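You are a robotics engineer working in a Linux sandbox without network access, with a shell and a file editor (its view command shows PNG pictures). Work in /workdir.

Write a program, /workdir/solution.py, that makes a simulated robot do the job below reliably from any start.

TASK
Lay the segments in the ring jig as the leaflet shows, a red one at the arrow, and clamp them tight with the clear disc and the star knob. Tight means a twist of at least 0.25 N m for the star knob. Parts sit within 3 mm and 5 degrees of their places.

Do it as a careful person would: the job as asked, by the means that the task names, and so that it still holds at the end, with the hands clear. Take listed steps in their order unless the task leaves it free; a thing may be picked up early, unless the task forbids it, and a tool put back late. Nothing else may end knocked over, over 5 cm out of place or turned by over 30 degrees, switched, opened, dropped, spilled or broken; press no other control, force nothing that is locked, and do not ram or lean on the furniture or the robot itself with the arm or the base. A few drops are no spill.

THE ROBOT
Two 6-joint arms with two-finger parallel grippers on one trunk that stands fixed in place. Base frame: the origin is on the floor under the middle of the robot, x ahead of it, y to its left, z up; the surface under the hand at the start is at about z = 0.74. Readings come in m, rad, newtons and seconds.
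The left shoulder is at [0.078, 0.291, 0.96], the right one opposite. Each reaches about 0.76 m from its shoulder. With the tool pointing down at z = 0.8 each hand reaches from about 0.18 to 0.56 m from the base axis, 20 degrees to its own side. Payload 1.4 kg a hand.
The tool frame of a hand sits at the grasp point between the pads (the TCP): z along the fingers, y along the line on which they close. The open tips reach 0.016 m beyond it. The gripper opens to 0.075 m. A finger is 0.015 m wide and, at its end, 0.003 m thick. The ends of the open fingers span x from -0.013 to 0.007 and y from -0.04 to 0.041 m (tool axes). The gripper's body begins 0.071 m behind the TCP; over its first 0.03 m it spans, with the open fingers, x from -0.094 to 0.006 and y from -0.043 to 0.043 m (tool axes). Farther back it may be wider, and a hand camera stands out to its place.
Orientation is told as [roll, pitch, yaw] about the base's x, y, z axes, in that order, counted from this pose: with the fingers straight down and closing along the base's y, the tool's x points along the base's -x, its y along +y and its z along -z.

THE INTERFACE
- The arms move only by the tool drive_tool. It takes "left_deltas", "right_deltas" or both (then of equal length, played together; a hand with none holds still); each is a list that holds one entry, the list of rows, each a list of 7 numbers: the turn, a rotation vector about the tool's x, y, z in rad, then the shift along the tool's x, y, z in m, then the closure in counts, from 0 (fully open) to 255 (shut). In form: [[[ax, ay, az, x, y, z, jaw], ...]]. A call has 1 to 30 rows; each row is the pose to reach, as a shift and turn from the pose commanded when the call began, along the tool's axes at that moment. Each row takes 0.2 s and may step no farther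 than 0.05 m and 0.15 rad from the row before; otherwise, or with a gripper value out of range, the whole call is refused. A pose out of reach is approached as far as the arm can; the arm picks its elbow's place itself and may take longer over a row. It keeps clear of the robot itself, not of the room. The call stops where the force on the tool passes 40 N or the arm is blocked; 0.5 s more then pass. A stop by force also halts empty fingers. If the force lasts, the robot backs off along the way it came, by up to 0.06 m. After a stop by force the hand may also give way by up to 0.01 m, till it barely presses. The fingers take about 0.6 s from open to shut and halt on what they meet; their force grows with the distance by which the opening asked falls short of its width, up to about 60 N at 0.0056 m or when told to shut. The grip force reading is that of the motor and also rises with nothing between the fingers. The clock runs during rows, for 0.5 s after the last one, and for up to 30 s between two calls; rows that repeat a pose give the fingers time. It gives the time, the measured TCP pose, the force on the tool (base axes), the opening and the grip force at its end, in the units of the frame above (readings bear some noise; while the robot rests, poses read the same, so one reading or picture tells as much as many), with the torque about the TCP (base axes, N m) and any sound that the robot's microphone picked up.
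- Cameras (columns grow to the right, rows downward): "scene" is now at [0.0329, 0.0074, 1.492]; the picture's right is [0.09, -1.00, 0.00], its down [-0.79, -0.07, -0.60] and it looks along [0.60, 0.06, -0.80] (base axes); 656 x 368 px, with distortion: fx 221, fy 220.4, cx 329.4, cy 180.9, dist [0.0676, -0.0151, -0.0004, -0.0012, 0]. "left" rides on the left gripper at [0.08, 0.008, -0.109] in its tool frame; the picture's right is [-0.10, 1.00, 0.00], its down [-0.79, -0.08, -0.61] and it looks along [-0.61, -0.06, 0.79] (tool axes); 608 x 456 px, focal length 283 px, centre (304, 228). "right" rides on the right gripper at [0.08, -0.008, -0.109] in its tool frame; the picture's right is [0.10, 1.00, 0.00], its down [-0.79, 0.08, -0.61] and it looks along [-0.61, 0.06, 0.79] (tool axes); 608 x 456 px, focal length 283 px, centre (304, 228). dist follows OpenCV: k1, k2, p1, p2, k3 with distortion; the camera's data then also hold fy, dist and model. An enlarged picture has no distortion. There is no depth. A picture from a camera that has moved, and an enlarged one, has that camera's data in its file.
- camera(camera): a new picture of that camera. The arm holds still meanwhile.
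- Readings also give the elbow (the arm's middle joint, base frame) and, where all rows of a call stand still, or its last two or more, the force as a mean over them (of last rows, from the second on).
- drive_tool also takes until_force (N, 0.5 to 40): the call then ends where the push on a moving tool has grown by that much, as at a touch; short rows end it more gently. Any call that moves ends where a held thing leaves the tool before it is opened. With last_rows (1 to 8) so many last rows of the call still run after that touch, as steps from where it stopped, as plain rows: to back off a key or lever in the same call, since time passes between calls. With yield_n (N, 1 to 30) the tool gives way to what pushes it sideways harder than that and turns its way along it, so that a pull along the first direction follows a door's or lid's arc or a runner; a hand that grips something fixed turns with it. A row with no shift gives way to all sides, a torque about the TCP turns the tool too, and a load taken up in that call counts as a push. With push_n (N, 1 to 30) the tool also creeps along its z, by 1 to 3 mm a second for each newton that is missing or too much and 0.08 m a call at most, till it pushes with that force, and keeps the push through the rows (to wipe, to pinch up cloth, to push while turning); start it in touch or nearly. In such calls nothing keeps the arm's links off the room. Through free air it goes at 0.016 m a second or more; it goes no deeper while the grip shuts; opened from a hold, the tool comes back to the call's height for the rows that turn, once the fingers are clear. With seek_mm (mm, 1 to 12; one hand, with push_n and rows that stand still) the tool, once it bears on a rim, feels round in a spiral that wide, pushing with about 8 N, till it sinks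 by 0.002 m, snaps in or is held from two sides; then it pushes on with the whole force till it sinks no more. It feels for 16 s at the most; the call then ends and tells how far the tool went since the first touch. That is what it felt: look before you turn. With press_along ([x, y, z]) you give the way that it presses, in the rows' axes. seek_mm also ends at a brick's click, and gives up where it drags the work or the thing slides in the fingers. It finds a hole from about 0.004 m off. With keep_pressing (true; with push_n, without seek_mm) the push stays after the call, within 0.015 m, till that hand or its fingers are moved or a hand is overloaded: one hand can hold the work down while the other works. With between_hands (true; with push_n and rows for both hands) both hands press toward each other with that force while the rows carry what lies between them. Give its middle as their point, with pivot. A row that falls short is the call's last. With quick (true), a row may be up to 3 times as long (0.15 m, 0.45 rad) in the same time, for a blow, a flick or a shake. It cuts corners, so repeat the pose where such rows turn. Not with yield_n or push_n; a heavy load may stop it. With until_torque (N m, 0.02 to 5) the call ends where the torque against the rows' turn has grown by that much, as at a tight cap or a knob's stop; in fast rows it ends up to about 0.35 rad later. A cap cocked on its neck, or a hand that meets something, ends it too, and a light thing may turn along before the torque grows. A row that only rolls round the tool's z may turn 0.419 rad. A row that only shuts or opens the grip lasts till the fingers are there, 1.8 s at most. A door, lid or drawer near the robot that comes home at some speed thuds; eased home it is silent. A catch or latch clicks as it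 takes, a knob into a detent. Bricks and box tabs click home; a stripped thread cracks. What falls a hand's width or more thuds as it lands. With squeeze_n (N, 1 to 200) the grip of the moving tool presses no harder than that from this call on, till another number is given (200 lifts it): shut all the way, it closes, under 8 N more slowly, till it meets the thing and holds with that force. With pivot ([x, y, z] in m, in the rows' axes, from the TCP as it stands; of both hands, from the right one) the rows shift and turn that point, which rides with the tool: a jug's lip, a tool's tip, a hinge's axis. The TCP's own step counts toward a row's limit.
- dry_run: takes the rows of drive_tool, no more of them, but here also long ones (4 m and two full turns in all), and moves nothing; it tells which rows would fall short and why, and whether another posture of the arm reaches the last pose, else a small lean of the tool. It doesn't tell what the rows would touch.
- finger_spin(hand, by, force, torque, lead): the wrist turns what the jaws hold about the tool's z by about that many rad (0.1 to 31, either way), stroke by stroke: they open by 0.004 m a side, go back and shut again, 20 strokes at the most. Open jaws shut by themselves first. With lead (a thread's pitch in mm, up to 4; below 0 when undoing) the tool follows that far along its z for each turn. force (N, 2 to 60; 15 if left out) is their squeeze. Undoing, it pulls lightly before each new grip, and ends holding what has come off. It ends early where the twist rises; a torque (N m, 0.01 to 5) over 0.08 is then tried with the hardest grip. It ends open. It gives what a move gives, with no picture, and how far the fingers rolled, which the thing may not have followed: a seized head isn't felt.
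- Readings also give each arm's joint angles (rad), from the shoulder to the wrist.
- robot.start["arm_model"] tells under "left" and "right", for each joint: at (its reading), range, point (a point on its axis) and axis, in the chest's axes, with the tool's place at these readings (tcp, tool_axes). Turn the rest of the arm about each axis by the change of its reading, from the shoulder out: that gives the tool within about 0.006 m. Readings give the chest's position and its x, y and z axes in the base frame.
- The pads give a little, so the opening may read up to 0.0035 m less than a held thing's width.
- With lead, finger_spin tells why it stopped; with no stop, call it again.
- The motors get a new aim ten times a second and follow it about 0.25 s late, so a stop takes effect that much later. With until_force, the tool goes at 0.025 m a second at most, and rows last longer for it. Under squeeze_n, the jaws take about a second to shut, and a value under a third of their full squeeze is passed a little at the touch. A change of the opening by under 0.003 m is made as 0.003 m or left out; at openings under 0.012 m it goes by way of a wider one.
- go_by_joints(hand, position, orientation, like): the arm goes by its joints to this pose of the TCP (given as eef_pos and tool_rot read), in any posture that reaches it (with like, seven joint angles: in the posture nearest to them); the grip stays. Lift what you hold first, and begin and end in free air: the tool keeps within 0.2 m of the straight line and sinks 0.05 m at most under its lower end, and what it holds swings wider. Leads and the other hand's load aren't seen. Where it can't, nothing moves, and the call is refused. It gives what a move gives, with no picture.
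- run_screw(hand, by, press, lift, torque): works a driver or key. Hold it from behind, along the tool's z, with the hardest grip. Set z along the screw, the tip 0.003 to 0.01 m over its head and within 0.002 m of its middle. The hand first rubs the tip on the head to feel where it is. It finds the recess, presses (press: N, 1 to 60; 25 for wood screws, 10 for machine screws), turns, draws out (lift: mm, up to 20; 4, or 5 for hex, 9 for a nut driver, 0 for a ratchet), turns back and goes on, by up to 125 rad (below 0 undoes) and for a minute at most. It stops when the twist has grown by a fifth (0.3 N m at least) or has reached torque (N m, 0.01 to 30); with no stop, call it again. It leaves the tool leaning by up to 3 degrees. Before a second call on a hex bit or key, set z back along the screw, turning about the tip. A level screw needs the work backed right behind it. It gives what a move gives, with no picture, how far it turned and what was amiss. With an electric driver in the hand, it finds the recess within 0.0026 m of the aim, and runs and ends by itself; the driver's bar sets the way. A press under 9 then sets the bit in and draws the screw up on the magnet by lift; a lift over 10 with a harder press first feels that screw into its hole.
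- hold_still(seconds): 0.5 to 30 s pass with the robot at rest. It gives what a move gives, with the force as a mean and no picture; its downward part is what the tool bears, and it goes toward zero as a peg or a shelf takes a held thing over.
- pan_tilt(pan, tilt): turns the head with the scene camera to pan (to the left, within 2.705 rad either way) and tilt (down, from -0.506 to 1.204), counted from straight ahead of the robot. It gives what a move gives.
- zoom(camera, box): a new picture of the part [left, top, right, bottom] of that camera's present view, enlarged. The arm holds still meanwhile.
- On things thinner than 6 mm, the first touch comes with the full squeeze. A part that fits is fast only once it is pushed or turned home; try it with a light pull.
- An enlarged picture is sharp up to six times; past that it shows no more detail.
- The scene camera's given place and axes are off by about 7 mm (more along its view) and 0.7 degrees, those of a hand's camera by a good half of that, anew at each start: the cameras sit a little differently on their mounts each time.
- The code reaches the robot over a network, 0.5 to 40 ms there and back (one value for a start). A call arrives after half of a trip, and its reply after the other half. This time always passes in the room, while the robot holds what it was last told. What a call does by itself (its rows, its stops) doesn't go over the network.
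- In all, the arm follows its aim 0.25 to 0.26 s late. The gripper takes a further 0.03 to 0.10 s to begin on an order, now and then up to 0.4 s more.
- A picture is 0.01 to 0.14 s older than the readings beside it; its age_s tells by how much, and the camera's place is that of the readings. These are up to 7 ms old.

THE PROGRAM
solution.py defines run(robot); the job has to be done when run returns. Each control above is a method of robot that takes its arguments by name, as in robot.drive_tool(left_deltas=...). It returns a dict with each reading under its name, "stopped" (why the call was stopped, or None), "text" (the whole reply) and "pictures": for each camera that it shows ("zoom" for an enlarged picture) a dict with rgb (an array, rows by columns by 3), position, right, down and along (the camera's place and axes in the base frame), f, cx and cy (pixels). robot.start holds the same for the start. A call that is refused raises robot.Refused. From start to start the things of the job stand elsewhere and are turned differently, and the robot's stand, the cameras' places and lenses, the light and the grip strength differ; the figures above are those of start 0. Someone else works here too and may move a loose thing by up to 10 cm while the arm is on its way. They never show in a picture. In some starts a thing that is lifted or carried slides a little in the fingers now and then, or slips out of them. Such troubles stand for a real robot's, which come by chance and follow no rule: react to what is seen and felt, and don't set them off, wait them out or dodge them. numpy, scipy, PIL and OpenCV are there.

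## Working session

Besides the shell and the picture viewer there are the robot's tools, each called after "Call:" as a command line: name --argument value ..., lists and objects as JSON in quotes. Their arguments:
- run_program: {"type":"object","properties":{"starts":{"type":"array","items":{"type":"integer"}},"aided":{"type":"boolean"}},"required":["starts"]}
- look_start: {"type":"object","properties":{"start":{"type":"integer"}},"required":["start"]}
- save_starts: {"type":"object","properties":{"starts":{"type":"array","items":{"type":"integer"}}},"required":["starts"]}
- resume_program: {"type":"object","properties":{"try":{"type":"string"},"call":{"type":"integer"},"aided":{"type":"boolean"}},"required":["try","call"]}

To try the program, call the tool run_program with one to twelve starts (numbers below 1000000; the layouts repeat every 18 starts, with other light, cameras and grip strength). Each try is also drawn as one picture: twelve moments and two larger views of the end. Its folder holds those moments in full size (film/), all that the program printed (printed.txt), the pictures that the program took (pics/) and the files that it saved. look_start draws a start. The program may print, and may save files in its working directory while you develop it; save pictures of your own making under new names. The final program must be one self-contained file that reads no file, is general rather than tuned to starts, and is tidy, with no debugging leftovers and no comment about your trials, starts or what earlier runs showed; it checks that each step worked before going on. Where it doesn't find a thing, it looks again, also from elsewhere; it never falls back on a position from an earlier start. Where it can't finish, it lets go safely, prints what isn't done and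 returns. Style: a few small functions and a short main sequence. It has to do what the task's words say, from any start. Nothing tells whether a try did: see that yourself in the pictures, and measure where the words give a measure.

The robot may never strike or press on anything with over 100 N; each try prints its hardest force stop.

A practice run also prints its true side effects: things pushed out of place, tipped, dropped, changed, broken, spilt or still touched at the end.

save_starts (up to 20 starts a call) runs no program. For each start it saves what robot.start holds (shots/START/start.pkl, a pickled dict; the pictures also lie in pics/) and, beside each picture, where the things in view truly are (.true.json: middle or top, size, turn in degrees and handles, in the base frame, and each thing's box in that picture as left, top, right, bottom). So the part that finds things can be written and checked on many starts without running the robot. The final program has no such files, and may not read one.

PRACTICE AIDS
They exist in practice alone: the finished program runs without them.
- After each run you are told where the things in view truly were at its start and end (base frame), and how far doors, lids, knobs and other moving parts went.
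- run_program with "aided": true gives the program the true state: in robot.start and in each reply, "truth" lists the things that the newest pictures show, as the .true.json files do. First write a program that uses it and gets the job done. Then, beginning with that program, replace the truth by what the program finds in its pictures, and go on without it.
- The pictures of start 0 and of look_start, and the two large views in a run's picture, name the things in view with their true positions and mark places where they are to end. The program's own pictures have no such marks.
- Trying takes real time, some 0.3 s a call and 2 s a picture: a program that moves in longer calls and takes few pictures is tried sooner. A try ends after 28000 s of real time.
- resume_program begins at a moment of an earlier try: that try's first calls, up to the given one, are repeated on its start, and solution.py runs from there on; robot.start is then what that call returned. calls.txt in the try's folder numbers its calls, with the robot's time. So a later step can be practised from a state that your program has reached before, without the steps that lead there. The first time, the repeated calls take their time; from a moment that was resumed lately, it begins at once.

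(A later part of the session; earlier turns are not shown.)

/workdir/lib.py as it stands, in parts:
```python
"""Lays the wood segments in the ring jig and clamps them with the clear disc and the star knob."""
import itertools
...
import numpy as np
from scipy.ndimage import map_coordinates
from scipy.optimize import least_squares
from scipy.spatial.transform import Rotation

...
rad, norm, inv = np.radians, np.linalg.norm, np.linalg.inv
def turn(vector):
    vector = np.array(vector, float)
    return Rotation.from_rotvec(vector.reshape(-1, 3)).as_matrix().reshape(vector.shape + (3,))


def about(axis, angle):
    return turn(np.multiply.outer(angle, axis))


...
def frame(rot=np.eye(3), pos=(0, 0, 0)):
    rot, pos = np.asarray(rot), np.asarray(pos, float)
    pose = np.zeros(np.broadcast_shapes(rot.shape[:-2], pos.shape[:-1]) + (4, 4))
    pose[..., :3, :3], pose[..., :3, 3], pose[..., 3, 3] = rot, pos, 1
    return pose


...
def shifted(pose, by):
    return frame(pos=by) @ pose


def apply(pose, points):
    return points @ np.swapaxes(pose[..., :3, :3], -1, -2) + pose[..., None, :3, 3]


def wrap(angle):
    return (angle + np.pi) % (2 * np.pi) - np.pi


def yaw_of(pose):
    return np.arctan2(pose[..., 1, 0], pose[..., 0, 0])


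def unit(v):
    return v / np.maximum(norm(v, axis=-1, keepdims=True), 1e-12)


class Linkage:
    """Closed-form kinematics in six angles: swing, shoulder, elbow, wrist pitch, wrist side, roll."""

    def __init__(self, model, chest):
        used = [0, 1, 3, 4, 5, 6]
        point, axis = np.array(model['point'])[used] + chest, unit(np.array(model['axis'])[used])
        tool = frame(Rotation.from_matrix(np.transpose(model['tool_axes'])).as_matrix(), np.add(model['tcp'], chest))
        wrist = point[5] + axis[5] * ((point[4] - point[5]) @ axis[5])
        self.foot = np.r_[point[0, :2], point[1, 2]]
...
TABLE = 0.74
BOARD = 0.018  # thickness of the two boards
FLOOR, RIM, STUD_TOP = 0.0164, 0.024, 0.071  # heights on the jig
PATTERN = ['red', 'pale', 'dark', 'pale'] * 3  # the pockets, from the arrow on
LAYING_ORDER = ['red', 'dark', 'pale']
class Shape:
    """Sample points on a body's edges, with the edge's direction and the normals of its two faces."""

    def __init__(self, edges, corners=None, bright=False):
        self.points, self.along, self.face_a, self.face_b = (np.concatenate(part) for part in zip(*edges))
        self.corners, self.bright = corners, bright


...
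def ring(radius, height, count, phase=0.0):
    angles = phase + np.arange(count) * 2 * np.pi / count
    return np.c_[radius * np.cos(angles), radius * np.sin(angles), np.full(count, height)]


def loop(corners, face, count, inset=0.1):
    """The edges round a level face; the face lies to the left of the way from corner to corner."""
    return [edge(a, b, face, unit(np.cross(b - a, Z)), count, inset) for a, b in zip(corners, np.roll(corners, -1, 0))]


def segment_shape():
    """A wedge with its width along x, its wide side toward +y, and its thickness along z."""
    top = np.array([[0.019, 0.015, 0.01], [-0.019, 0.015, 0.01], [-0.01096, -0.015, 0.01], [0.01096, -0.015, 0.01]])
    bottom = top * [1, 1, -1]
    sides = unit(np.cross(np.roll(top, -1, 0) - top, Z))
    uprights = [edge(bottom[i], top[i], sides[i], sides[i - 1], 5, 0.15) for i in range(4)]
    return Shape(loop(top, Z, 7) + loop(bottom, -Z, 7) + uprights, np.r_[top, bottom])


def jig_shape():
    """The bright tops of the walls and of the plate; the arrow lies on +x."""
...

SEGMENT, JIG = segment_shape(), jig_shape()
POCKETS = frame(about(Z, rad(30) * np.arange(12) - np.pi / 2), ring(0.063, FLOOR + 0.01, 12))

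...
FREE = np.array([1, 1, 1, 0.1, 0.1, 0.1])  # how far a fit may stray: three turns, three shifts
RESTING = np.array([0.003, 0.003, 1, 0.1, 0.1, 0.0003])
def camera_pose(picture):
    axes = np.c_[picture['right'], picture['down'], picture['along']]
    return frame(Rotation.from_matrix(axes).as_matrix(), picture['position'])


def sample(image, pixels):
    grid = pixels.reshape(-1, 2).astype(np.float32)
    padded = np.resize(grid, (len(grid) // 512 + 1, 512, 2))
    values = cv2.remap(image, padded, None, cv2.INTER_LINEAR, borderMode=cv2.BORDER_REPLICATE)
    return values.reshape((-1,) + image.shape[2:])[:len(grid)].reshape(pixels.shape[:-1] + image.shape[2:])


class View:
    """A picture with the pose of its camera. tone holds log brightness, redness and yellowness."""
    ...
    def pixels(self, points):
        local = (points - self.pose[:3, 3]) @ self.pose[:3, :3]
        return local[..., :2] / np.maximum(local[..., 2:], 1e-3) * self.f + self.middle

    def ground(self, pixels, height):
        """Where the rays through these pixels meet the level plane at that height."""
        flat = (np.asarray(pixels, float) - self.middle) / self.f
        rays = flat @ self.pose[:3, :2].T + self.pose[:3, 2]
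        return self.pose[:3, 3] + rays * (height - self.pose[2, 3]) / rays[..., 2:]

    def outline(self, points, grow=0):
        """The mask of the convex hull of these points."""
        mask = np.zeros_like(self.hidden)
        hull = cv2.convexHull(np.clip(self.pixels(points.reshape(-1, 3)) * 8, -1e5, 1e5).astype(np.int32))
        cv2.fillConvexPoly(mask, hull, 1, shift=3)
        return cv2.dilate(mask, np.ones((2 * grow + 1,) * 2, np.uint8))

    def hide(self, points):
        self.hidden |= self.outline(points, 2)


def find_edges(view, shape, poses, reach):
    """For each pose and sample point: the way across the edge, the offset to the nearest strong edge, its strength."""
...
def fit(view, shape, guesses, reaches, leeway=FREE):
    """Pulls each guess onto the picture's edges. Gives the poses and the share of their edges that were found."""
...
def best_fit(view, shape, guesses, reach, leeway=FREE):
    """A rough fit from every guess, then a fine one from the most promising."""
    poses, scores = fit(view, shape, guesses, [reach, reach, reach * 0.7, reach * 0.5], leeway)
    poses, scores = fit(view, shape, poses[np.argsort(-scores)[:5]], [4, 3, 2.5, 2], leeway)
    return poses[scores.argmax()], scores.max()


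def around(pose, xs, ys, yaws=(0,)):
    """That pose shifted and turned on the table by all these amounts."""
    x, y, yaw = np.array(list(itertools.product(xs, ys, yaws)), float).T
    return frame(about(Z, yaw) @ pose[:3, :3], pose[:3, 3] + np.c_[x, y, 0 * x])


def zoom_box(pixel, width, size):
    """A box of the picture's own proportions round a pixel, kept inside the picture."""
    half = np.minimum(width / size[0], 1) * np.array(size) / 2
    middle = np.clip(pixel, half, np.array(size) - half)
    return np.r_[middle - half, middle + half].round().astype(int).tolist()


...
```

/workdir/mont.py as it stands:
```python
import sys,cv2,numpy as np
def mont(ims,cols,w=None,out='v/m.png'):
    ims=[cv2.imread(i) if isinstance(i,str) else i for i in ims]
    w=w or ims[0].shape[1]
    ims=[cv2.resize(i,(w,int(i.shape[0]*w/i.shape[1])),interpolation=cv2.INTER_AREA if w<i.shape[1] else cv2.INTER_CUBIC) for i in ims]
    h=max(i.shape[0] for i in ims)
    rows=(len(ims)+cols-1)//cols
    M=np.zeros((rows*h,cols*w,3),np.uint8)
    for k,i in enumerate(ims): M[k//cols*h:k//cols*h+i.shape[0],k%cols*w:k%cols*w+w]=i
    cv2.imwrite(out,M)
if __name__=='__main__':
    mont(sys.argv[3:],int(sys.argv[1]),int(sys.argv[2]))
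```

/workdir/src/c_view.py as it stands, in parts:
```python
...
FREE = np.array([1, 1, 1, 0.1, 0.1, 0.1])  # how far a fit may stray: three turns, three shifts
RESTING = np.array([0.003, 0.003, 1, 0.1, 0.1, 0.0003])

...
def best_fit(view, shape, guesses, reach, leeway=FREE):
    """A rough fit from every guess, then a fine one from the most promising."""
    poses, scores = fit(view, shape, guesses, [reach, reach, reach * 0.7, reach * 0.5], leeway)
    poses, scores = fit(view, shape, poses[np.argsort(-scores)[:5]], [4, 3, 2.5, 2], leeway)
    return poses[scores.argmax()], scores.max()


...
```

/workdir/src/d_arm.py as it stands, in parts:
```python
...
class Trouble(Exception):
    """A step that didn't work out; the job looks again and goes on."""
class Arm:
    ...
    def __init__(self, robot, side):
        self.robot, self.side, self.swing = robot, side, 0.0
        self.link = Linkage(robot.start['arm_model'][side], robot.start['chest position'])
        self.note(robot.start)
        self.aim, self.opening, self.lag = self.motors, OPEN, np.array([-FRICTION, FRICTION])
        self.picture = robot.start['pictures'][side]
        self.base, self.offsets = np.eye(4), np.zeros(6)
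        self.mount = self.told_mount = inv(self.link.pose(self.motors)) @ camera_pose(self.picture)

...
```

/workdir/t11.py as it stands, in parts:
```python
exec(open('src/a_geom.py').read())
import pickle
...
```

View /workdir/v/m.png

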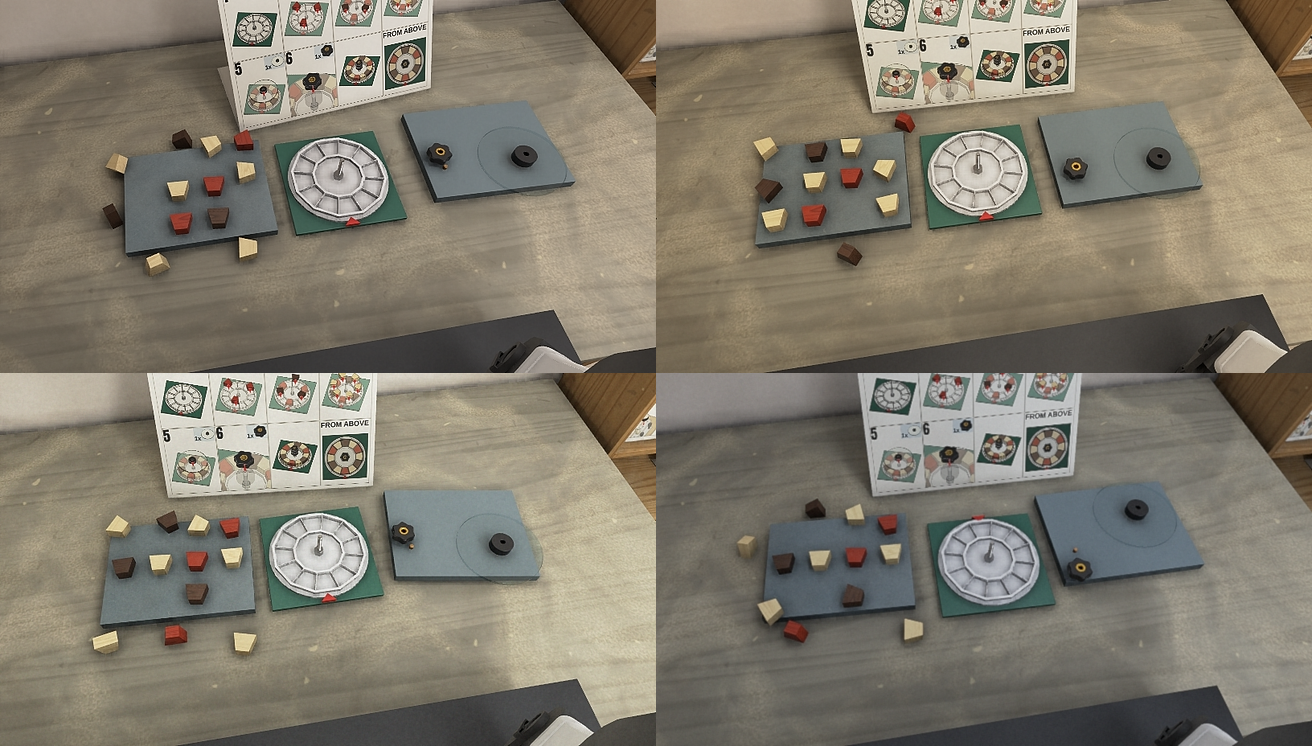

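```bash
cd /workdir; python3 - <<'E'
import re
s=open('src/b_shapes.py').read()
s=s.replace('''    def __init__(self, edges, corners=None, bright=False):
        self.points, self.along, self.face_a, self.face_b = (np.concatenate(part) for part in zip(*edges))
        self.corners, self.bright = corners, bright
''','''    def __init__(self, edges, corners=None, faces=None, bright=False):
        self.points, self.along, self.face_a, self.face_b = (np.concatenate(part) for part in zip(*edges))
        self.corners, self.faces, self.bright = corners, faces, bright
''')
s=s.replace("+ uprights, np.r_[top, bottom])","+ uprights, np.r_[top, bottom], np.r_[[Z, -Z], sides])")
s=s.replace("SEGMENT, JIG = segment_shape(), jig_shape()","SEGMENT, JIG = segment_shape(), jig_shape()\nSEGMENT_TOP = Shape(loop(SEGMENT.corners[:4], Z, 9))")
open('src/b_shapes.py','w').write(s)
s=open('src/a_geom.py').read()
s=s.replace('''class Linkage:''','''def swing_onto(start, end):
    """The smallest turn that takes one direction onto another."""
    axis = np.cross(start, end)
    return turn(unit(axis) * np.arctan2(norm(axis, axis=-1), (start * end).sum(-1))[..., None])


def combinations(*choices):
    return np.array(list(itertools.product(*choices)), float).T


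class Linkage:''')
open('src/a_geom.py','w').write(s)
s=open('src/c_view.py').read()
s=s.replace("x, y, yaw = np.array(list(itertools.product(xs, ys, yaws)), float).T","x, y, yaw = combinations(xs, ys, yaws)")
open('src/c_view.py','w').write(s)
E
cat > src/f_table.py <<'E'


# ---------------------------------------------------------------- what lies on the table

class Heights:
    """A map of how high things stand, in cells of a millimetre."""
    CORNER, CELLS = np.array([0.0, -1.0]), (1000, 1700)

    def __init__(self, grid=None):
        self.grid = np.full(self.CELLS, TABLE, np.float32) if grid is None else grid.copy()

    def cells(self, points):
        cells = np.clip(((points[..., :2] - self.CORNER) * 1000).round().astype(int), 0, np.array(self.CELLS) - 1)
        return cells[..., 0], cells[..., 1]

    def under(self, points):
        return self.grid[self.cells(points)]

    def gap(self, poses, points):
        """For each pose, how far the lowest of these points stays above the map."""
        placed = apply(poses, points)
        return (placed[..., 2] - self.under(placed)).min(-1)

    def add(self, corners, grow=0):
        """Raises the map to the upper side of the convex body with these corners."""
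        rows, columns = self.cells(corners)
        window = tuple(slice(max(index.min() - grow, 0), index.max() + grow + 1) for index in (rows, columns))
        xy = np.dstack(np.mgrid[window]) / 1000 + self.CORNER
        planes = ConvexHull(corners).equations
        level = -(xy @ planes[:, :2].T + planes[:, 3]) / np.where(abs(planes[:, 2]) < 1e-6, 1e-6, planes[:, 2])
        top, bottom = level[..., planes[:, 2] > -1e-6].min(-1), level[..., planes[:, 2] <= -1e-6].max(-1)
        body = cv2.dilate(np.where(top >= bottom, top, 0).astype(np.float32), disc(grow))
        known = self.grid[window]
        np.maximum(known, body[:known.shape[0], :known.shape[1]], out=known)


def disc(radius):
    return cv2.getStructuringElement(cv2.MORPH_ELLIPSE, (2 * radius + 1,) * 2)


def prism(outline, top):
    return np.array([[x, y, z] for x, y in outline[:, :2] for z in (TABLE - 0.001, top)])


def blobs(mask, least):
    """The pixels of each patch that is large enough, the largest first."""
    _, labels, stats, _ = cv2.connectedComponentsWithStats(cv2.morphologyEx(mask.astype(np.uint8), cv2.MORPH_OPEN, disc(1)))
    order = 1 + np.argsort(-stats[1:, cv2.CC_STAT_AREA])
    return [np.argwhere(labels == i)[:, ::-1] for i in order if stats[i, cv2.CC_STAT_AREA] >= least]


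def wood(tone):
    """Which kind of wood each tone is, told as its difference from the table's."""
    bright, red, yellow = np.moveaxis(tone, -1, 0)
    return {'red': red > 0.42, 'dark': (red > 0.095) & (red <= 0.42) & (bright < -0.25),
            'pale': (yellow > 0.05) & (red < 0.12) & (red > -0.1) & (bright > -0.6)}


def face_down(pose):
    """The segment's pose set exactly on a face, or None where it leans."""
    normals = SEGMENT.faces @ pose[:3, :3].T
    lowest = normals[normals[:, 2].argmin()]
    return frame(swing_onto(lowest, -Z) @ pose[:3, :3], pose[:3, 3]) if lowest[2] < -np.cos(rad(7)) else None


def segment_turns():
    """A segment's ways to lie on a face, and all its other orientations in coarse steps."""
    lying = swing_onto(SEGMENT.faces[1:5], -Z)
    steps = np.arange(20) + 0.5
    slant = np.sqrt(1 - (steps / 20) ** 2)
    leaning = swing_onto(np.c_[slant * np.cos(2.4 * steps), slant * np.sin(2.4 * steps), -steps / 20], -Z)
    return [(about(Z, rad(np.arange(0, 360, step)))[:, None] @ ways).reshape(-1, 3, 3) for ways, step in ((lying, 15), (leaning, 20))]


LYING, LEANING = segment_turns()


def identify(view, middle, reach):
    """The pose of the segment whose middle is about there, and how well it fits."""
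    pose, score = best_fit(view, SEGMENT, frame(LYING, middle), reach, RESTING)
    if score < 0.8:
        other, other_score = best_fit(view, SEGMENT, frame(LEANING, middle), reach, np.array([1, 1, 1, 0.1, 0.1, 0.0003]))
        if other_score > score + 0.08:
            return other, other_score
    return pose, score


def seat(view, pose, heights):
    """Slides a segment along the line of sight till it rests on the map."""
    ray = (pose[:3, 3] - view.pose[:3, 3]) / (view.pose[2, 3] - pose[2, 3])
    poses = shifted(pose, np.outer(np.arange(-0.05, 0.04, 0.0005), ray))
    feet = SEGMENT.points
    if face_down(pose) is not None:
        feet = (pose[2, :3] * (SEGMENT.corners @ pose[2, :3]).min())[None]
    return poses[(heights.gap(poses, feet) < 0.0003).argmax()]


class Segment:
    def __init__(self, colour, pose):
        self.colour, self.pose = colour, pose

    @property
    def corners(self):
        return apply(self.pose, SEGMENT.corners)


class Table:
    """The work as the scene camera shows it. The jig, as first seen, fixes the frame for everything."""

    def __init__(self, robot):
        self.robot, self.fix, self.loose, self.filled = robot, np.eye(4), [], []
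        robot.pan_tilt(pan=-0.15, tilt=1.0)
        self.picture = robot.camera(camera='scene')['pictures']['scene']
        seen, _ = self.find_jig(self.look(np.array([0.46, -0.1, TABLE]), 1.4), FREE)
        self.jig = frame(about(Z, yaw_of(seen)), [*seen[:2, 3], TABLE])
        self.fix = self.jig @ inv(seen)

    def look(self, point, span):
        whole = View(self.picture, self.fix @ camera_pose(self.picture))
        picture = self.robot.zoom(camera='scene', box=whole.box(point, span))['pictures']['zoom']
        return View(picture, self.fix @ camera_pose(picture))

    @property
    def pockets(self):
        return self.jig @ POCKETS

    def hide_laid(self, view, jig):
        for corners in apply(jig @ POCKETS[self.filled], SEGMENT.corners * [1.15, 1.15, 1]):
            view.hide(corners)

    def find_jig(self, wide, leeway):
        """Finds the green base round a plate, then fits the jig close up and turns it to its arrow."""
        places = np.r_[combinations(np.arange(0.3, 0.66, 0.004), np.arange(-0.6, 0.4, 0.004), [TABLE + 0.01])].T
        green = (wide.tone[..., 1] < np.median(wide.tone[..., 1]) - 0.2).astype(np.float32)
        votes = sum(weight * sample(green, wide.pixels(places[:, None] + ring(radius, 0, 24))).mean(1)
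                    for radius, weight in ((0.104, 1), (0.116, 1), (0.08, -2), (0.05, -2)))
        guess = frame(pos=places[votes.argmax()] - 0.01 * Z)
        view = self.look(guess[:3, 3] + RIM * Z, 0.38)
        span = np.arange(-2, 3) * 0.005
        jig, score = best_fit(view, JIG, around(guess, span, span, rad([0, 10, 20])), 7, leeway)
        if score < 0.25:
            raise Trouble('the jig is not to be seen')
        turns = jig @ frame(about(Z, rad(30) * np.arange(12)))
        arrow = np.array([[x, y, RIM] for x in (0.092, 0.096) for y in (-0.002, 0.002)])
        return turns[sample(view.tone[..., 1], view.pixels(apply(turns, arrow))).mean(1).argmax()], view

    def table_tone(self, view):
        places = combinations(np.arange(0.22, 0.34, 0.005), np.arange(-0.3, 0.3, 0.005), [TABLE]).T
        return np.median(sample(view.tone, view.pixels(places + self.jig[1, 3] * Y)), 0)

    def survey(self):
        wide = self.look(np.array([0.46, self.jig[1, 3], TABLE]), 1.25)
        jig, close = self.find_jig(wide, RESTING)
        self.jig = frame(about(Z, yaw_of(jig)), [*jig[:2, 3], TABLE])
        wide.tone -= self.table_tone(wide)
        wide.white = self.plate_tone(wide)
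        close.tone += wide.white - self.plate_tone(close)
        self.find_laid(close)
        self.map_fixtures(wide)
        self.find_loose(wide)

    def plate_tone(self, view):
        return np.median(sample(view.tone, view.pixels(apply(self.jig, ring(0.088, FLOOR, 36)))), 0)

    def find_laid(self, view):
        """Which pockets hold a segment of their colour that sits well down in them."""
        poses, scores = fit(view, SEGMENT_TOP, self.pockets, [5, 4, 3, 2], np.array([0.005, 0.005, 0.1, 0.003, 0.003, 0.0003]))
        tones = np.median(sample(view.tone, view.pixels(apply(self.pockets, SEGMENT_TOP.points * [0.6, 0.6, 1]))), 1)
        offsets = norm((poses - self.pockets)[:, :3, 3], axis=1)
        self.filled = [i for i in range(12) if wood(tones[i])[PATTERN[i]] and scores[i] > 0.5 and offsets[i] < 0.0035]

    def map_fixtures(self, view):
        """Maps the boards, the leaflet, the robot's stand and the jig with what is laid in it."""
        self.fixed = heights = Heights()
        places = view.ground(np.dstack(np.mgrid[:view.rgb.shape[0], :view.rgb.shape[1]][::-1]), TABLE)
        clear = view.outline(apply(self.jig, ring(0.105, FLOOR, 24)), 2) == 0
        bright, red, yellow = np.moveaxis(view.tone, -1, 0)
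        self.open_table = (places[..., 0] > 0.22) & (places[..., 0] < 0.72) & (abs(places[..., 1] - self.jig[1, 3]) < 0.56)
        for paper in blobs(clear & (bright > 0.15) & (yellow < -0.06) & (places[..., 0] < 0.85), 2000)[:1]:
            hull = view.ground(cv2.convexHull(paper.astype(np.int32))[:, 0], TABLE)
            sides = np.roll(hull, -1, 0) - hull
            foot = np.argmax(abs(sides[:, 1]) * (hull[:, 0] + sides[:, 0] / 2 < hull[:, 0].min() + 0.06))
            along = unit(sides[foot]) * np.sign(sides[foot, 1])
            back, ends = np.cross(along, Z), (hull - hull[foot]) @ along
            near = (hull - hull[foot]) @ back < 0.1
            section = [0 * Z, 0.22 * back, 0.22 * back + 0.3 * Z]
            heights.add(np.array([hull[foot] + end * along + corner for end in (ends[near].min(), ends[near].max()) for corner in section]), 2)
            self.open_table &= ((places - hull[foot]) @ back < 0.045) | (view.outline(hull) == 0)
        for board in blobs(self.open_table & clear & (yellow < -0.07) & (red < -0.055) & (red > -0.25) & (abs(bright + 0.2) < 0.4), 2000):
            box = cv2.minAreaRect(view.ground(board, TABLE + BOARD)[:, :2].astype(np.float32))
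            heights.add(prism(cv2.boxPoints(box), TABLE + BOARD), 2)
        heights.add(prism(np.array([[0, -1], [0.2, -1], [0.2, 1], [0, 1]]), 0.9))
        heights.add(prism(apply(self.jig, ring(0.1415, 0, 4, rad(45))), TABLE + BASE), 1)
        for radius, top in ((0.093, FLOOR), (0.087, RIM), (0.008, STUD_TOP)):
            heights.add(prism(apply(self.jig, ring(radius, 0, 24)), TABLE + top))
        for corners in apply(self.pockets[self.filled], SEGMENT.corners):
            heights.add(corners)

    def find_loose(self, wide):
        """Keeps the segments that have stayed where they were, and looks closely at all other wood."""
        rest = self.open_table & (wide.outline(apply(self.jig, ring(0.012, RIM, 8) + 0.094 * X), 2) == 0)
        for corners in apply(self.pockets[self.filled], SEGMENT.corners):
            rest &= wide.outline(corners, 2) == 0
        kinds, known, self.loose, close = wood(wide.tone), self.loose, [], None
        for segment in known:
            pose, score = fit(wide, SEGMENT, segment.pose, [3, 2, 2], RESTING)
            if score[0] > 0.5 and abs(pose[0] - segment.pose)[:3, 3].max() < 0.003 and abs(pose[0] - segment.pose).max() < 0.1:
                self.loose.append(segment)
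                rest &= wide.outline(segment.corners, 1) == 0
        for colour in LAYING_ORDER:
            while (depth := cv2.distanceTransform((kinds[colour] & rest).astype(np.uint8), cv2.DIST_L2, 5)).max() > 3.5:
                pixel = np.array(np.unravel_index(depth.argmax(), depth.shape)[::-1])
                rows, columns = np.nonzero(depth > 0.6 * depth.max())
                near = np.hypot(columns - pixel[0], rows - pixel[1]) < 8
                middle = wide.ground([columns[near].mean(), rows[near].mean()], TABLE + 0.02)
                if close is None or sample(close.hidden, close.pixels(middle + ring(0.04, 0, 8))).any():
                    close = self.look(middle, 0.42)
                pose, score = identify(close, middle, 7)
                rest &= wide.outline(middle + ring(0.01, 0, 8)) == 0
                self.dev.append((colour, score, pose, close))  # DEV
                if score > 0.45:
                    pose, _ = fit(close, SEGMENT, seat(close, pose, self.fixed), [3, 2], RESTING)
                    self.loose.append(Segment(colour, pose[0]))
                    rest &= wide.outline(self.loose[-1].corners, 1) == 0
E
python3 - <<'E'
s=open('/workdir/src/a_geom.py').read()
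s=s.replace("from scipy.ndimage import map_coordinates\n","").replace("from scipy.spatial.transform","from scipy.spatial import ConvexHull\nfrom scipy.spatial.transform")
open('/workdir/src/a_geom.py','w').write(s)
s=open('/workdir/src/b_shapes.py').read()
s=s.replace("FLOOR, RIM, STUD_TOP = 0.0164, 0.024, 0.071","BASE, FLOOR, RIM, STUD_TOP = 0.01, 0.0164, 0.024, 0.071")
open('/workdir/src/b_shapes.py','w').write(s)
s=open('/workdir/src/c_view.py').read()
s=s[:s.index("\n\ndef zoom_box")]
s=s.replace('''    def outline(self''','''    def box(self, point, span):
        """The part of the picture that is span metres wide round a point, kept inside the picture."""
        size = np.array(self.rgb.shape[1::-1])
        half = size / 2 * min(self.f * span / ((point - self.pose[:3, 3]) @ self.pose[:3, 2]) / size[0], 1)
        middle = np.clip(self.pixels(point), half, size - half)
        return np.r_[middle - half, middle + half].round().astype(int).tolist()

    def outline(self''')
open('/workdir/src/c_view.py','w').write(s)
E
cat > mklib.sh <<'E'
cd /workdir; cat src/a_geom.py src/b_shapes.py src/c_view.py src/d_arm.py src/f_table.py $(ls src/g_*.py src/h_*.py src/i_*.py src/j_*.py 2>/dev/null) > lib.py
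E
cat > offline.py <<'E'
from lib import *
import pickle
class FakeRobot:
    def __init__(s,d): s.d=d; s.whole=View(d['whole'],camera_pose(d['whole'])); s.n=0
    def pan_tilt(s,**k): pass
    def camera(s,**k): return {'pictures':{'scene':s.d['whole']}}
    def zoom(s,camera,box):
        s.n+=1
        p=s.whole.ground(np.reshape(box,(2,2)).mean(0),TABLE+.02)
        if (box[2]-box[0])/s.whole.f>.8: return {'pictures':{'zoom':s.d['wide']}}
        def off(t):
            v=View(t,camera_pose(t)); return (abs(v.pixels(p)-[328,184])-[328,184]).max()
        return {'pictures':{'zoom':min(s.d['tiles'],key=off)}}
def draw(v,poses,shape=SEGMENT,k=2,im=None,col=(0,255,0)):
    if im is None: im=cv2.resize(v.rgb[...,::-1],None,fx=k,fy=k,interpolation=cv2.INTER_CUBIC)
    for p in np.reshape(poses,(-1,4,4)):
        _,_,_,_,seen=find_edges(v,shape,p[None],2.5)
        for u in v.pixels(apply(p,shape.points))[seen[0]]: cv2.circle(im,tuple((((u+.5)*k-.5)*8).astype(int).tolist()),8,col,-1,cv2.LINE_AA,3)
    return im
def crop(v,pose,shape=SEGMENT,r=45,k=2,text=''):
    im=draw(v,pose,shape,k); u=v.pixels(pose[:3,3])*k
    c=cv2.getRectSubPix(im,(2*r*k,2*r*k),tuple(u.tolist())); cv2.putText(c,text,(3,14),0,.5,(255,0,255),1); return c
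E
cat > t18.py <<'E'
from offline import *
import time,sys
from mont import mont
np.set_printoptions(precision=1,suppress=True,linewidth=190)
ims=[];maps=[]
for s in (19,20,21,28,32,33,35,24):
    d=pickle.load(open(f'runs/010_start{s}/data.pkl','rb')); r=FakeRobot(d); t0=time.time()
    T=Table(r); T.dev=[]; T.survey()
    tj=[t for t in d['truth'] if t['name']=='ring jig'][0]; off=T.jig[:3,3]-[*tj['centre'][:2],.74]
    dy=wrap(yaw_of(T.jig)-rad(tj['yaw']-90))
    print(s,'jig off',off*1e3,round(np.degrees(dy),1),len(T.loose),T.filled,'time',round(time.time()-t0,1),'pics',r.n,'scores',[round(float(x[1]),2) for x in T.dev])
    W=frame(about(Z,rad(tj['yaw']-90)),[*tj['centre'][:2],.74])@inv(T.jig)
    errs=[]
    for g in T.loose:
        p=W@g.pose; t=min([t for t in d['truth'] if 'wood' in t['name']],key=lambda t:norm(t['centre']-p[:3,3]))
        e=(p[:3,3]-t['centre'])*1e3; tilt=np.degrees(np.arccos(abs(p[2,2]))); errs.append(e)
        if abs(e).max()>2.5 or abs(tilt-min(t['tilt'],180-t['tilt']))>4 or not t['name'].startswith(g.colour): print('   ',g.colour,t['name'],t['centre'],e,round(tilt),t['tilt'])
    print('    median err',np.median(errs,0))
    for c,sc,p,v in T.dev:
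        if sc<.8: ims.append(crop(v,p,text=f'{s} {c} {sc:.2f}'))
    n=r.n; T.dev=[]; t0=time.time(); T.survey(); print('    again',len(T.loose),len(T.dev),r.n-n,round(time.time()-t0,1))
    H=Heights(T.fixed.grid)
    for g in T.loose: H.add(g.corners,2)
    maps.append(np.clip((H.grid[150:800,300:1500][::-1,::-1]-.735)*4000,0,255).astype(np.uint8)[...,None].repeat(3,2))
mont(ims,10,180); mont(maps,3,500,'v/m2.png')
E
sh mklib.sh; python3 t18.py
```

```text
19 jig off [-11.5  -6.4   0. ] 0.5 12 [] time 2.1 pics 14 scores [0.86, 0.74, 0.77, 0.8, 0.58, 0.77, 0.77, 0.69, 0.89, 0.85, 0.76, 0.88]
    median err [ 0.7 -0.   0. ]
    again 12 0 2 0.3
20 jig off [-1.3 -4.6  0. ] -0.4 12 [] time 1.9 pics 14 scores [0.79, 0.78, 0.64, 0.65, 0.56, 0.71, 0.85, 0.88, 0.7, 0.84, 0.84, 0.86]
    dark dark wood segment [0.346, 0.075, 0.75] [-2.2 -0.8  8.4] 40 180
    median err [ 0.7 -0.1  0.1]
    again 12 0 2 0.3
21 jig off [12.  -6.4  0. ] 0.0 12 [] time 1.5 pics 12 scores [0.87, 0.73, 0.71, 0.91, 0.86, 0.78, 0.71, 0.75, 0.87, 0.9, 0.86, 0.88]
    median err [ 0.8  0.  -0.1]
    again 12 0 2 0.3
28 jig off [2.8 9.  0. ] 0.0 12 [] time 1.3 pics 13 scores [0.87, 0.85, 0.68, 0.86, 0.86, 0.72, 0.87, 0.89, 0.92, 0.78, 0.92, 0.91]
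    median err [0.8 0.1 0. ]
    again 12 0 2 0.3
32 jig off [10.3 11.7  0. ] 0.5 12 [] time 1.9 pics 16 scores [0.77, 0.74, 0.79, 0.87, 0.83, 0.76, 0.49, 0.76, 0.86, 0.86, 0.89, 0.72, 0.3]
    dark pale wood segment [0.359, -0.105, 0.754] [-4.4 13.6 12. ] 88 90
    median err [ 1.1 -0.3 -0.1]
    again 12 1 3 0.5
33 jig off [-8.9 20.6  0. ] 0.5 12 [] time 1.5 pics 14 scores [0.85, 0.64, 0.73, 0.9, 0.85, 0.76, 0.67, 0.82, 0.92, 0.9, 0.91, 0.77]
    median err [ 0.6  0.2 -0.1]
    again 12 0 2 0.3
35 jig off [-11.3  -0.6   0. ] 0.3 12 [] time 1.2 pics 12 scores [0.85, 0.81, 0.68, 0.74, 0.84, 0.63, 0.81, 0.9, 0.87, 0.87, 0.85, 0.86]
    median err [1.  0.1 0. ]
    again 12 0 2 0.3
24 jig off [-12.    4.8   0. ] 0.6 12 [] time 2.1 pics 12 scores [0.77, 0.64, 0.68, 0.75, 0.76, 0.53, 0.65, 0.76, 0.71, 0.86, 0.76, 0.8]
    red red wood segment [0.376, 0.148, 0.755] [3.1 1.2 4.5] 60 90
    dark dark wood segment [0.418, 0.044, 0.768] [ 2.7  0.3 -0.2] 0 0
    dark dark wood segment [0.503, 0.163, 0.768] [ 3.4 -0.2 -0.2] 0 0
    dark dark wood segment [0.629, 0.107, 0.754] [ 2.9 -0.9  0.2] 90 90
    pale pale wood segment [0.563, 0.233, 0.754] [ 3.5 -0.8  0.3] 90 90
    pale pale wood segment [0.414, 0.182, 0.768] [3.2 0.4 0.2] 0 0
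    pale pale wood segment [0.5, 0.099, 0.768] [ 2.8 -0.3  0.1] 0 0
    median err [ 2.8 -0.2  0.1]
    again 12 0 2 0.3
```

View /workdir/v/m.png

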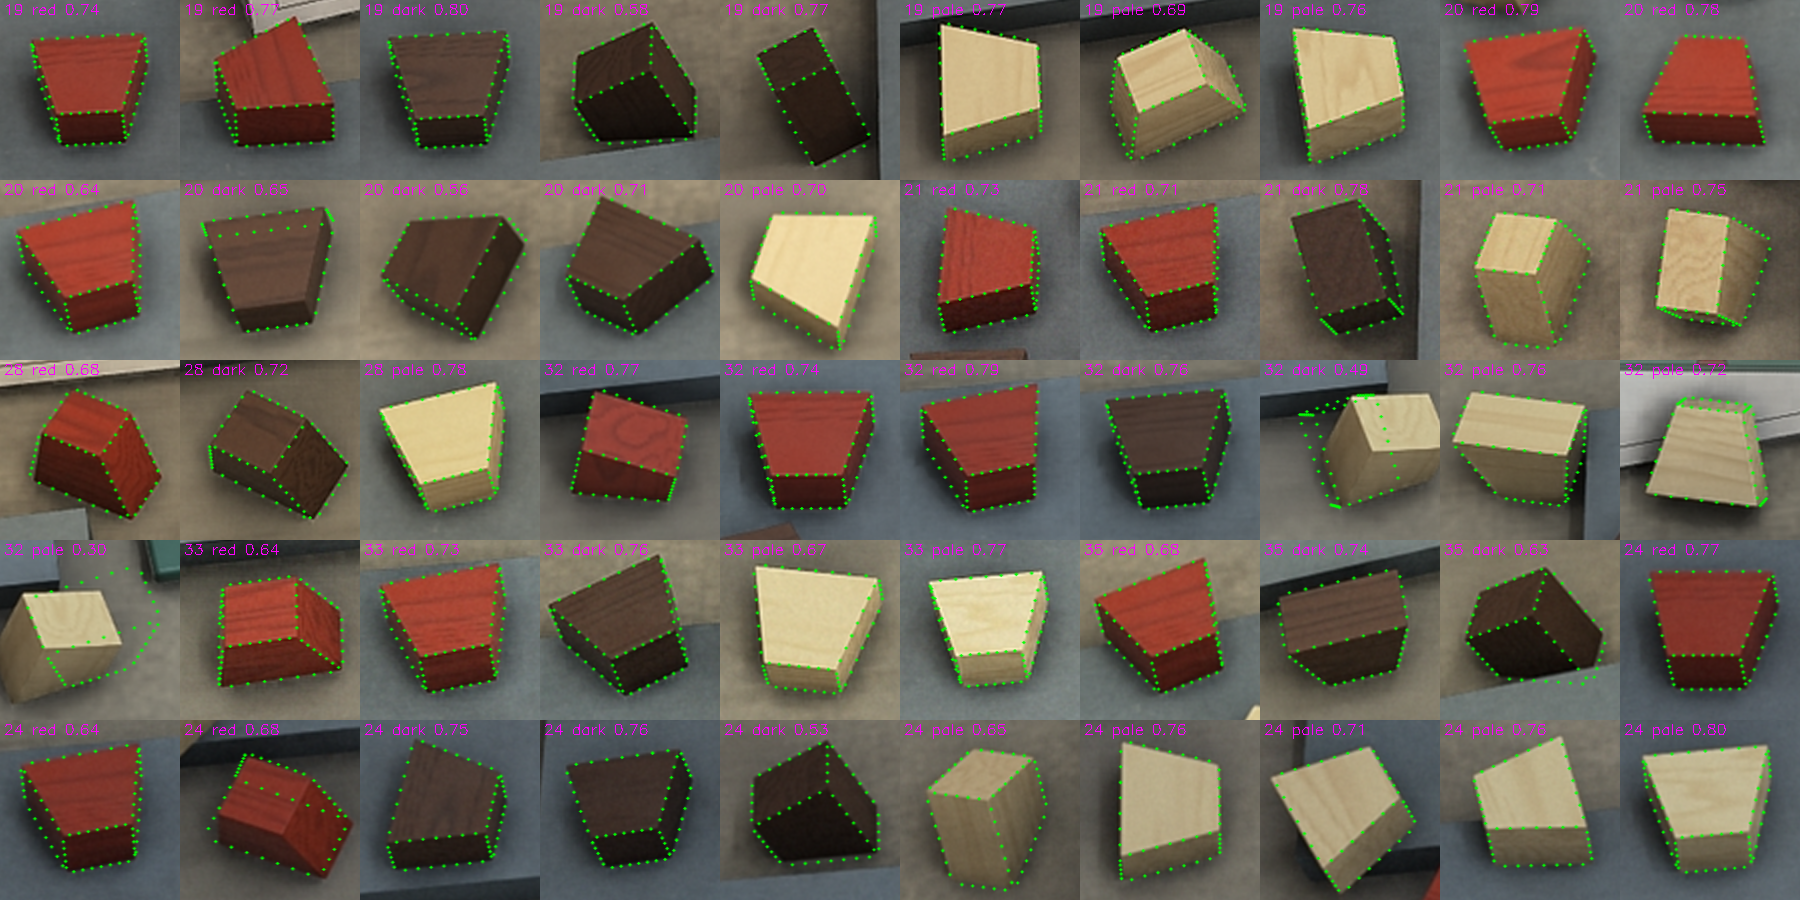

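View /workdir/v/m2.png

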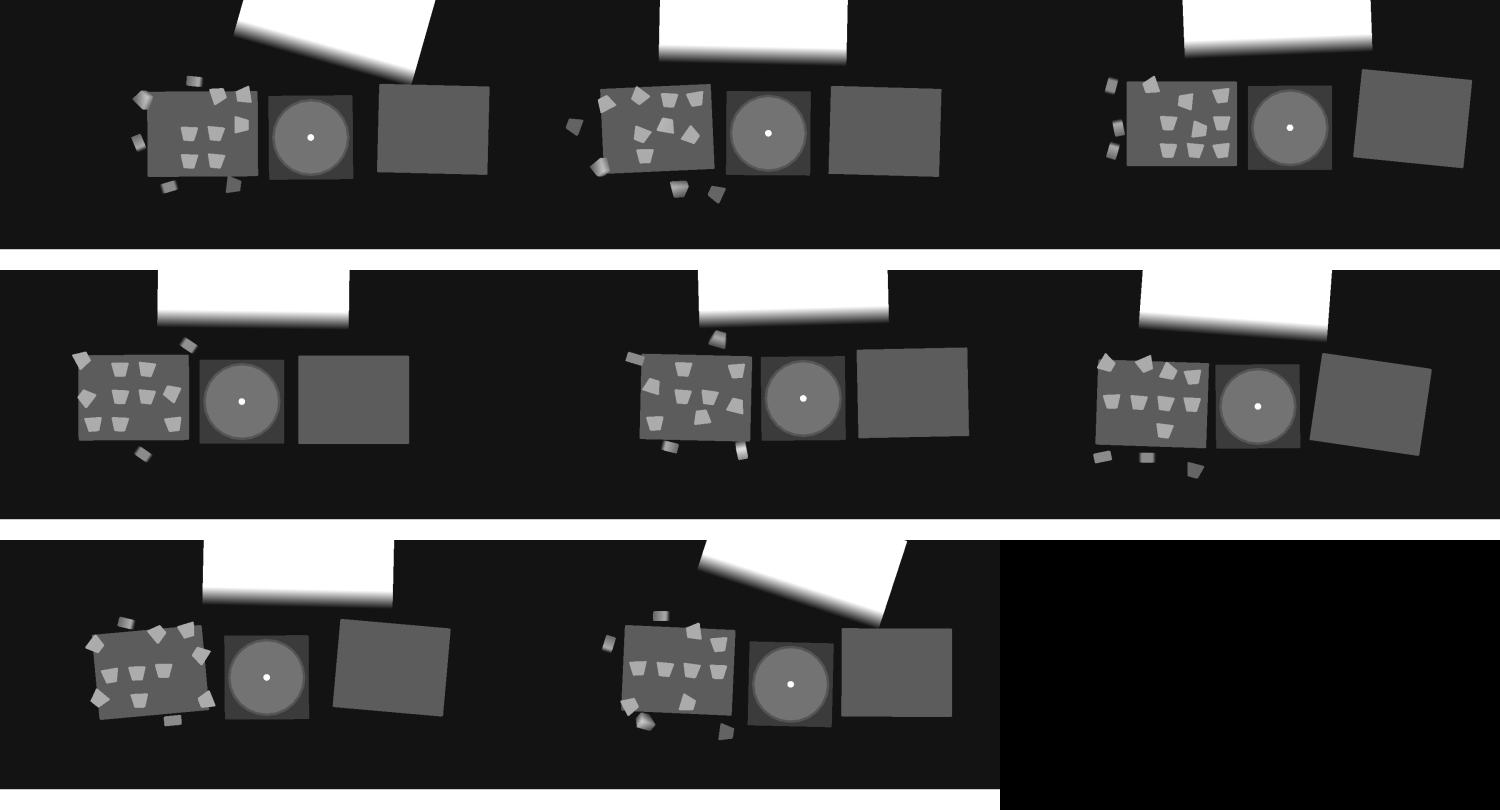

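```bash
cd /workdir; python3 - <<'E'
s=open('src/f_table.py').read()
s=s.replace('''    return {'red': red > 0.42, 'dark': (red > 0.095) & (red <= 0.42) & (bright < -0.25),
            'pale': (yellow > 0.05) & (red < 0.12) & (red > -0.1) & (bright > -0.6)}''','''    return {'red': red > 0.42, 'dark': (red > 0.08) & (red <= 0.42) & (red > yellow + 0.03) & (bright < -0.25),
            'pale': (yellow > 0.05) & (red < yellow) & (red > -0.1) & (bright > -0.7)}''')
s=s.replace('''def identify(view, middle, reach):
    """The pose of the segment whose middle is about there, and how well it fits."""
    pose, score = best_fit(view, SEGMENT, frame(LYING, middle), reach, RESTING)
    if score < 0.8:
        other, other_score = best_fit(view, SEGMENT, frame(LEANING, middle), reach, np.array([1, 1, 1, 0.1, 0.1, 0.0003]))
        if other_score > score + 0.08:
            return other, other_score
    return pose, score
''','''def identify(view, middle, reach):
    """The pose of the segment whose middle is about there, and how well it fits."""
    middles = np.r_[[middle], middle + ring(0.005, 0, 4)][:, None]
    pose, score = best_fit(view, SEGMENT, frame(LYING, middles), reach, RESTING)
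    if score < 0.7:
        other, other_score = best_fit(view, SEGMENT, frame(LEANING, middles), reach, LEVEL)
        if other_score > score + 0.08:
            return other, other_score
    return pose, score
''')
s=s.replace('''                rows, columns = np.nonzero(depth > 0.6 * depth.max())
                near = np.hypot(columns - pixel[0], rows - pixel[1]) < 8
                middle = wide.ground([columns[near].mean(), rows[near].mean()], TABLE + 0.02)
''','''                patch = np.argwhere(depth > 1)[:, ::-1]
                for _ in range(3):
                    pixel = patch[norm(patch - pixel, axis=1) < 13].mean(0)
                middle = wide.ground(pixel, TABLE + 0.02)
''')
s=s.replace("rest &= wide.outline(middle + ring(0.01, 0, 8)) == 0","rest &= wide.outline(middle + ring(0.016, 0, 8)) == 0")
s=s.replace("for paper in blobs(clear & (bright > 0.15) & (yellow < -0.06) & (places[..., 0] < 0.85), 2000)[:1]:","for paper in blobs(clear & (bright > -0.2) & (yellow < -0.05) & (abs(places[..., 0] - 0.74) < 0.12), 2000)[:1]:")
open('src/f_table.py','w').write(s)
s=open('src/c_view.py').read()
s=s.replace("RESTING = np.array([0.003, 0.003, 1, 0.1, 0.1, 0.0003])","LEVEL = np.array([1, 1, 1, 0.1, 0.1, 0.0003])\nRESTING = np.array([0.003, 0.003, 1, 0.1, 0.1, 0.0003])")
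s=s.replace("poses[np.argsort(-scores)[:5]]","poses[np.argsort(-scores)[:5 + len(poses) // 20]]")
open('src/c_view.py','w').write(s)
E
sh mklib.sh; python3 t18.py | grep -v median
```

```text
19 jig off [-11.5  -6.4   0. ] 0.5 12 [] time 5.3 pics 12 scores [0.86, 0.75, 0.77, 0.8, 0.59, 0.77, 0.77, 0.69, 0.86, 0.91, 0.88, 0.76]
    again 12 0 2 0.4
20 jig off [-1.3 -4.6  0. ] -0.4 12 [] time 7.3 pics 13 scores [0.79, 0.78, 0.64, 0.65, 0.56, 0.71, 0.85, 0.7, 0.89, 0.85, 0.87, 0.85]
    red red wood segment [0.497, 0.105, 0.768] [0.5 0.  1.4] 4 0
    dark dark wood segment [0.346, 0.075, 0.75] [-2.2 -0.8  8.4] 40 180
    again 12 0 2 0.4
21 jig off [12.  -6.4  0. ] 0.0 12 [] time 2.8 pics 12 scores [0.87, 0.74, 0.71, 0.92, 0.86, 0.78, 0.75, 0.7, 0.87, 0.92, 0.87, 0.88]
    again 12 0 2 0.4
28 jig off [2.8 9.  0. ] 0.0 12 [] time 3.9 pics 13 scores [0.87, 0.85, 0.6, 0.81, 0.86, 0.72, 0.87, 0.89, 0.92, 0.79, 0.92, 0.91]
    again 12 0 2 0.4
32 jig off [10.3 11.7  0. ] 0.5 12 [] time 4.8 pics 15 scores [0.77, 0.74, 0.79, 0.88, 0.83, 0.76, 0.77, 0.77, 0.86, 0.87, 0.9, 0.73, 0.4]
    again 12 1 3 1.2
33 jig off [-8.9 20.6  0. ] 0.5 12 [] time 4.4 pics 14 scores [0.85, 0.74, 0.73, 0.9, 0.85, 0.77, 0.67, 0.82, 0.92, 0.9, 0.91, 0.77]
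    red red wood segment [0.358, 0.126, 0.755] [-3.1  0.1  9.4] 69 90
    again 12 0 2 0.4
35 jig off [-11.3  -0.6   0. ] 0.3 12 [] time 4.6 pics 12 scores [0.85, 0.82, 0.68, 0.74, 0.84, 0.63, 0.81, 0.91, 0.88, 0.87, 0.85, 0.87]
    again 12 0 2 0.4
24 jig off [-12.    4.8   0. ] 0.6 12 [] time 6.2 pics 12 scores [0.77, 0.64, 0.68, 0.75, 0.77, 0.53, 0.65, 0.76, 0.72, 0.86, 0.76, 0.79]
    red red wood segment [0.376, 0.148, 0.755] [3.1 0.9 1. ] 88 90
    dark dark wood segment [0.418, 0.044, 0.768] [ 2.7  0.3 -0.2] 0 0
    dark dark wood segment [0.503, 0.163, 0.768] [ 3.4 -0.2 -0.2] 0 0
    dark dark wood segment [0.629, 0.107, 0.754] [ 2.9 -0.9  0.3] 90 90
    pale pale wood segment [0.563, 0.233, 0.754] [ 3.5 -0.8  0.3] 90 90
    pale pale wood segment [0.414, 0.182, 0.768] [3.2 0.4 0.2] 0 0
    pale pale wood segment [0.5, 0.099, 0.768] [ 2.8 -0.3  0.1] 0 0
    again 12 0 2 0.4
```

View /workdir/v/m2.png

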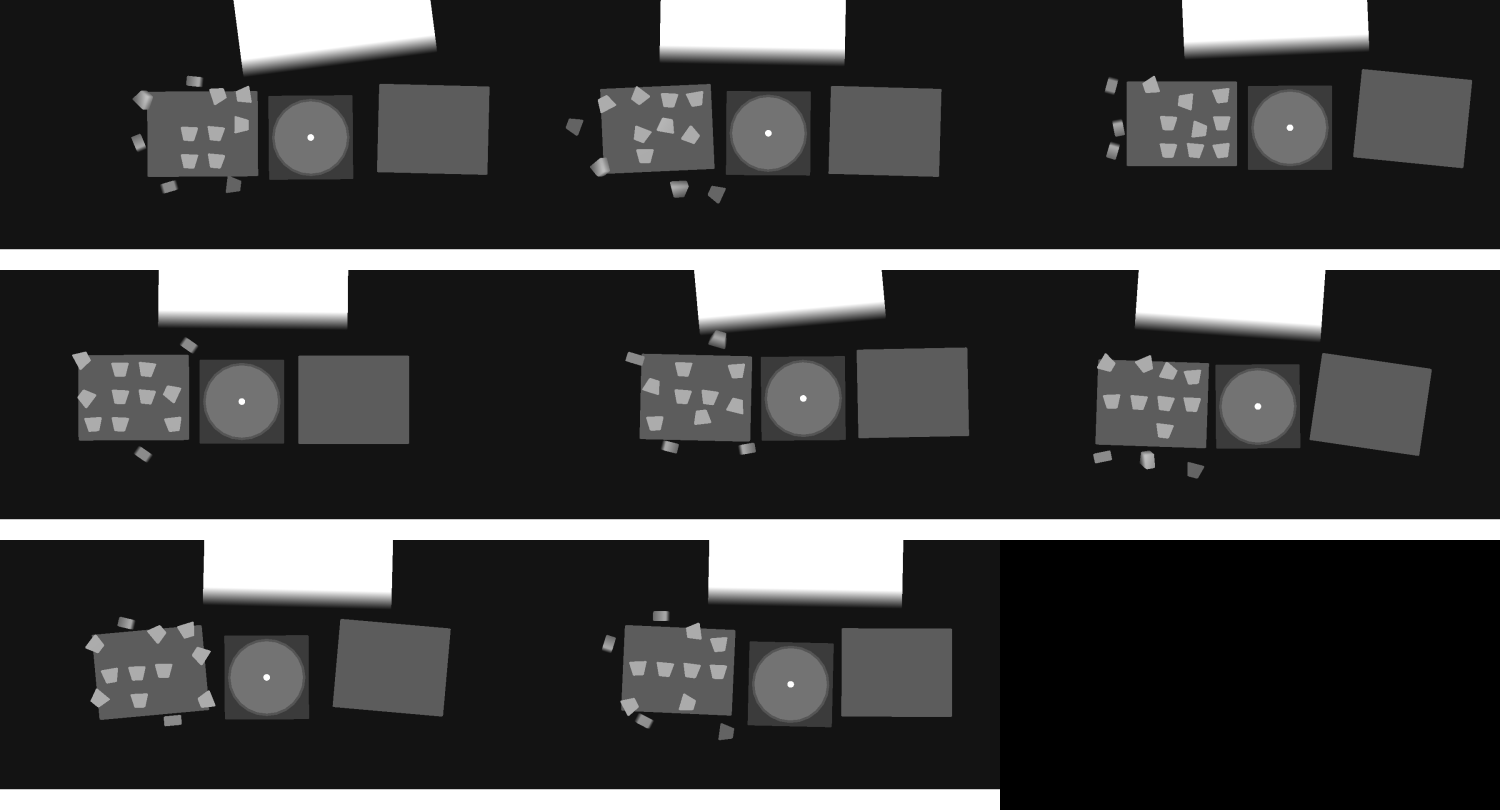

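```bash
cd /workdir; cat > t19.py <<'E'
from offline import *
from mont import mont
np.set_printoptions(precision=3,suppress=True,linewidth=190)
ims=[]
for s,xy in ((20,(.346,.075)),(33,(.358,.126)),(20,(.497,.105)),(20,(.494,.327))):
    d=pickle.load(open(f'runs/010_start{s}/data.pkl','rb')); r=FakeRobot(d)
    T=Table(r); T.dev=[]; T.survey()
    tj=[t for t in d['truth'] if t['name']=='ring jig'][0]; off=T.jig[:2,3]-tj['centre'][:2]
    c,sc,p,v=min(T.dev,key=lambda x:norm(x[2][:2,3]-off-xy))
    ims.append(crop(v,p,k=3,text=f'{sc:.2f}'))
    P,S=fit(v,SEGMENT,frame(LYING,p[:3,3]),[7,7,5,3.5,4,3,2.5,2],RESTING)
    for i in np.argsort(-S)[:3]: ims.append(crop(v,P[i],k=3,text=f'{S[i]:.2f}'))
mont(ims,8,230)
E
python3 t19.py
```

```text
(no output)
```

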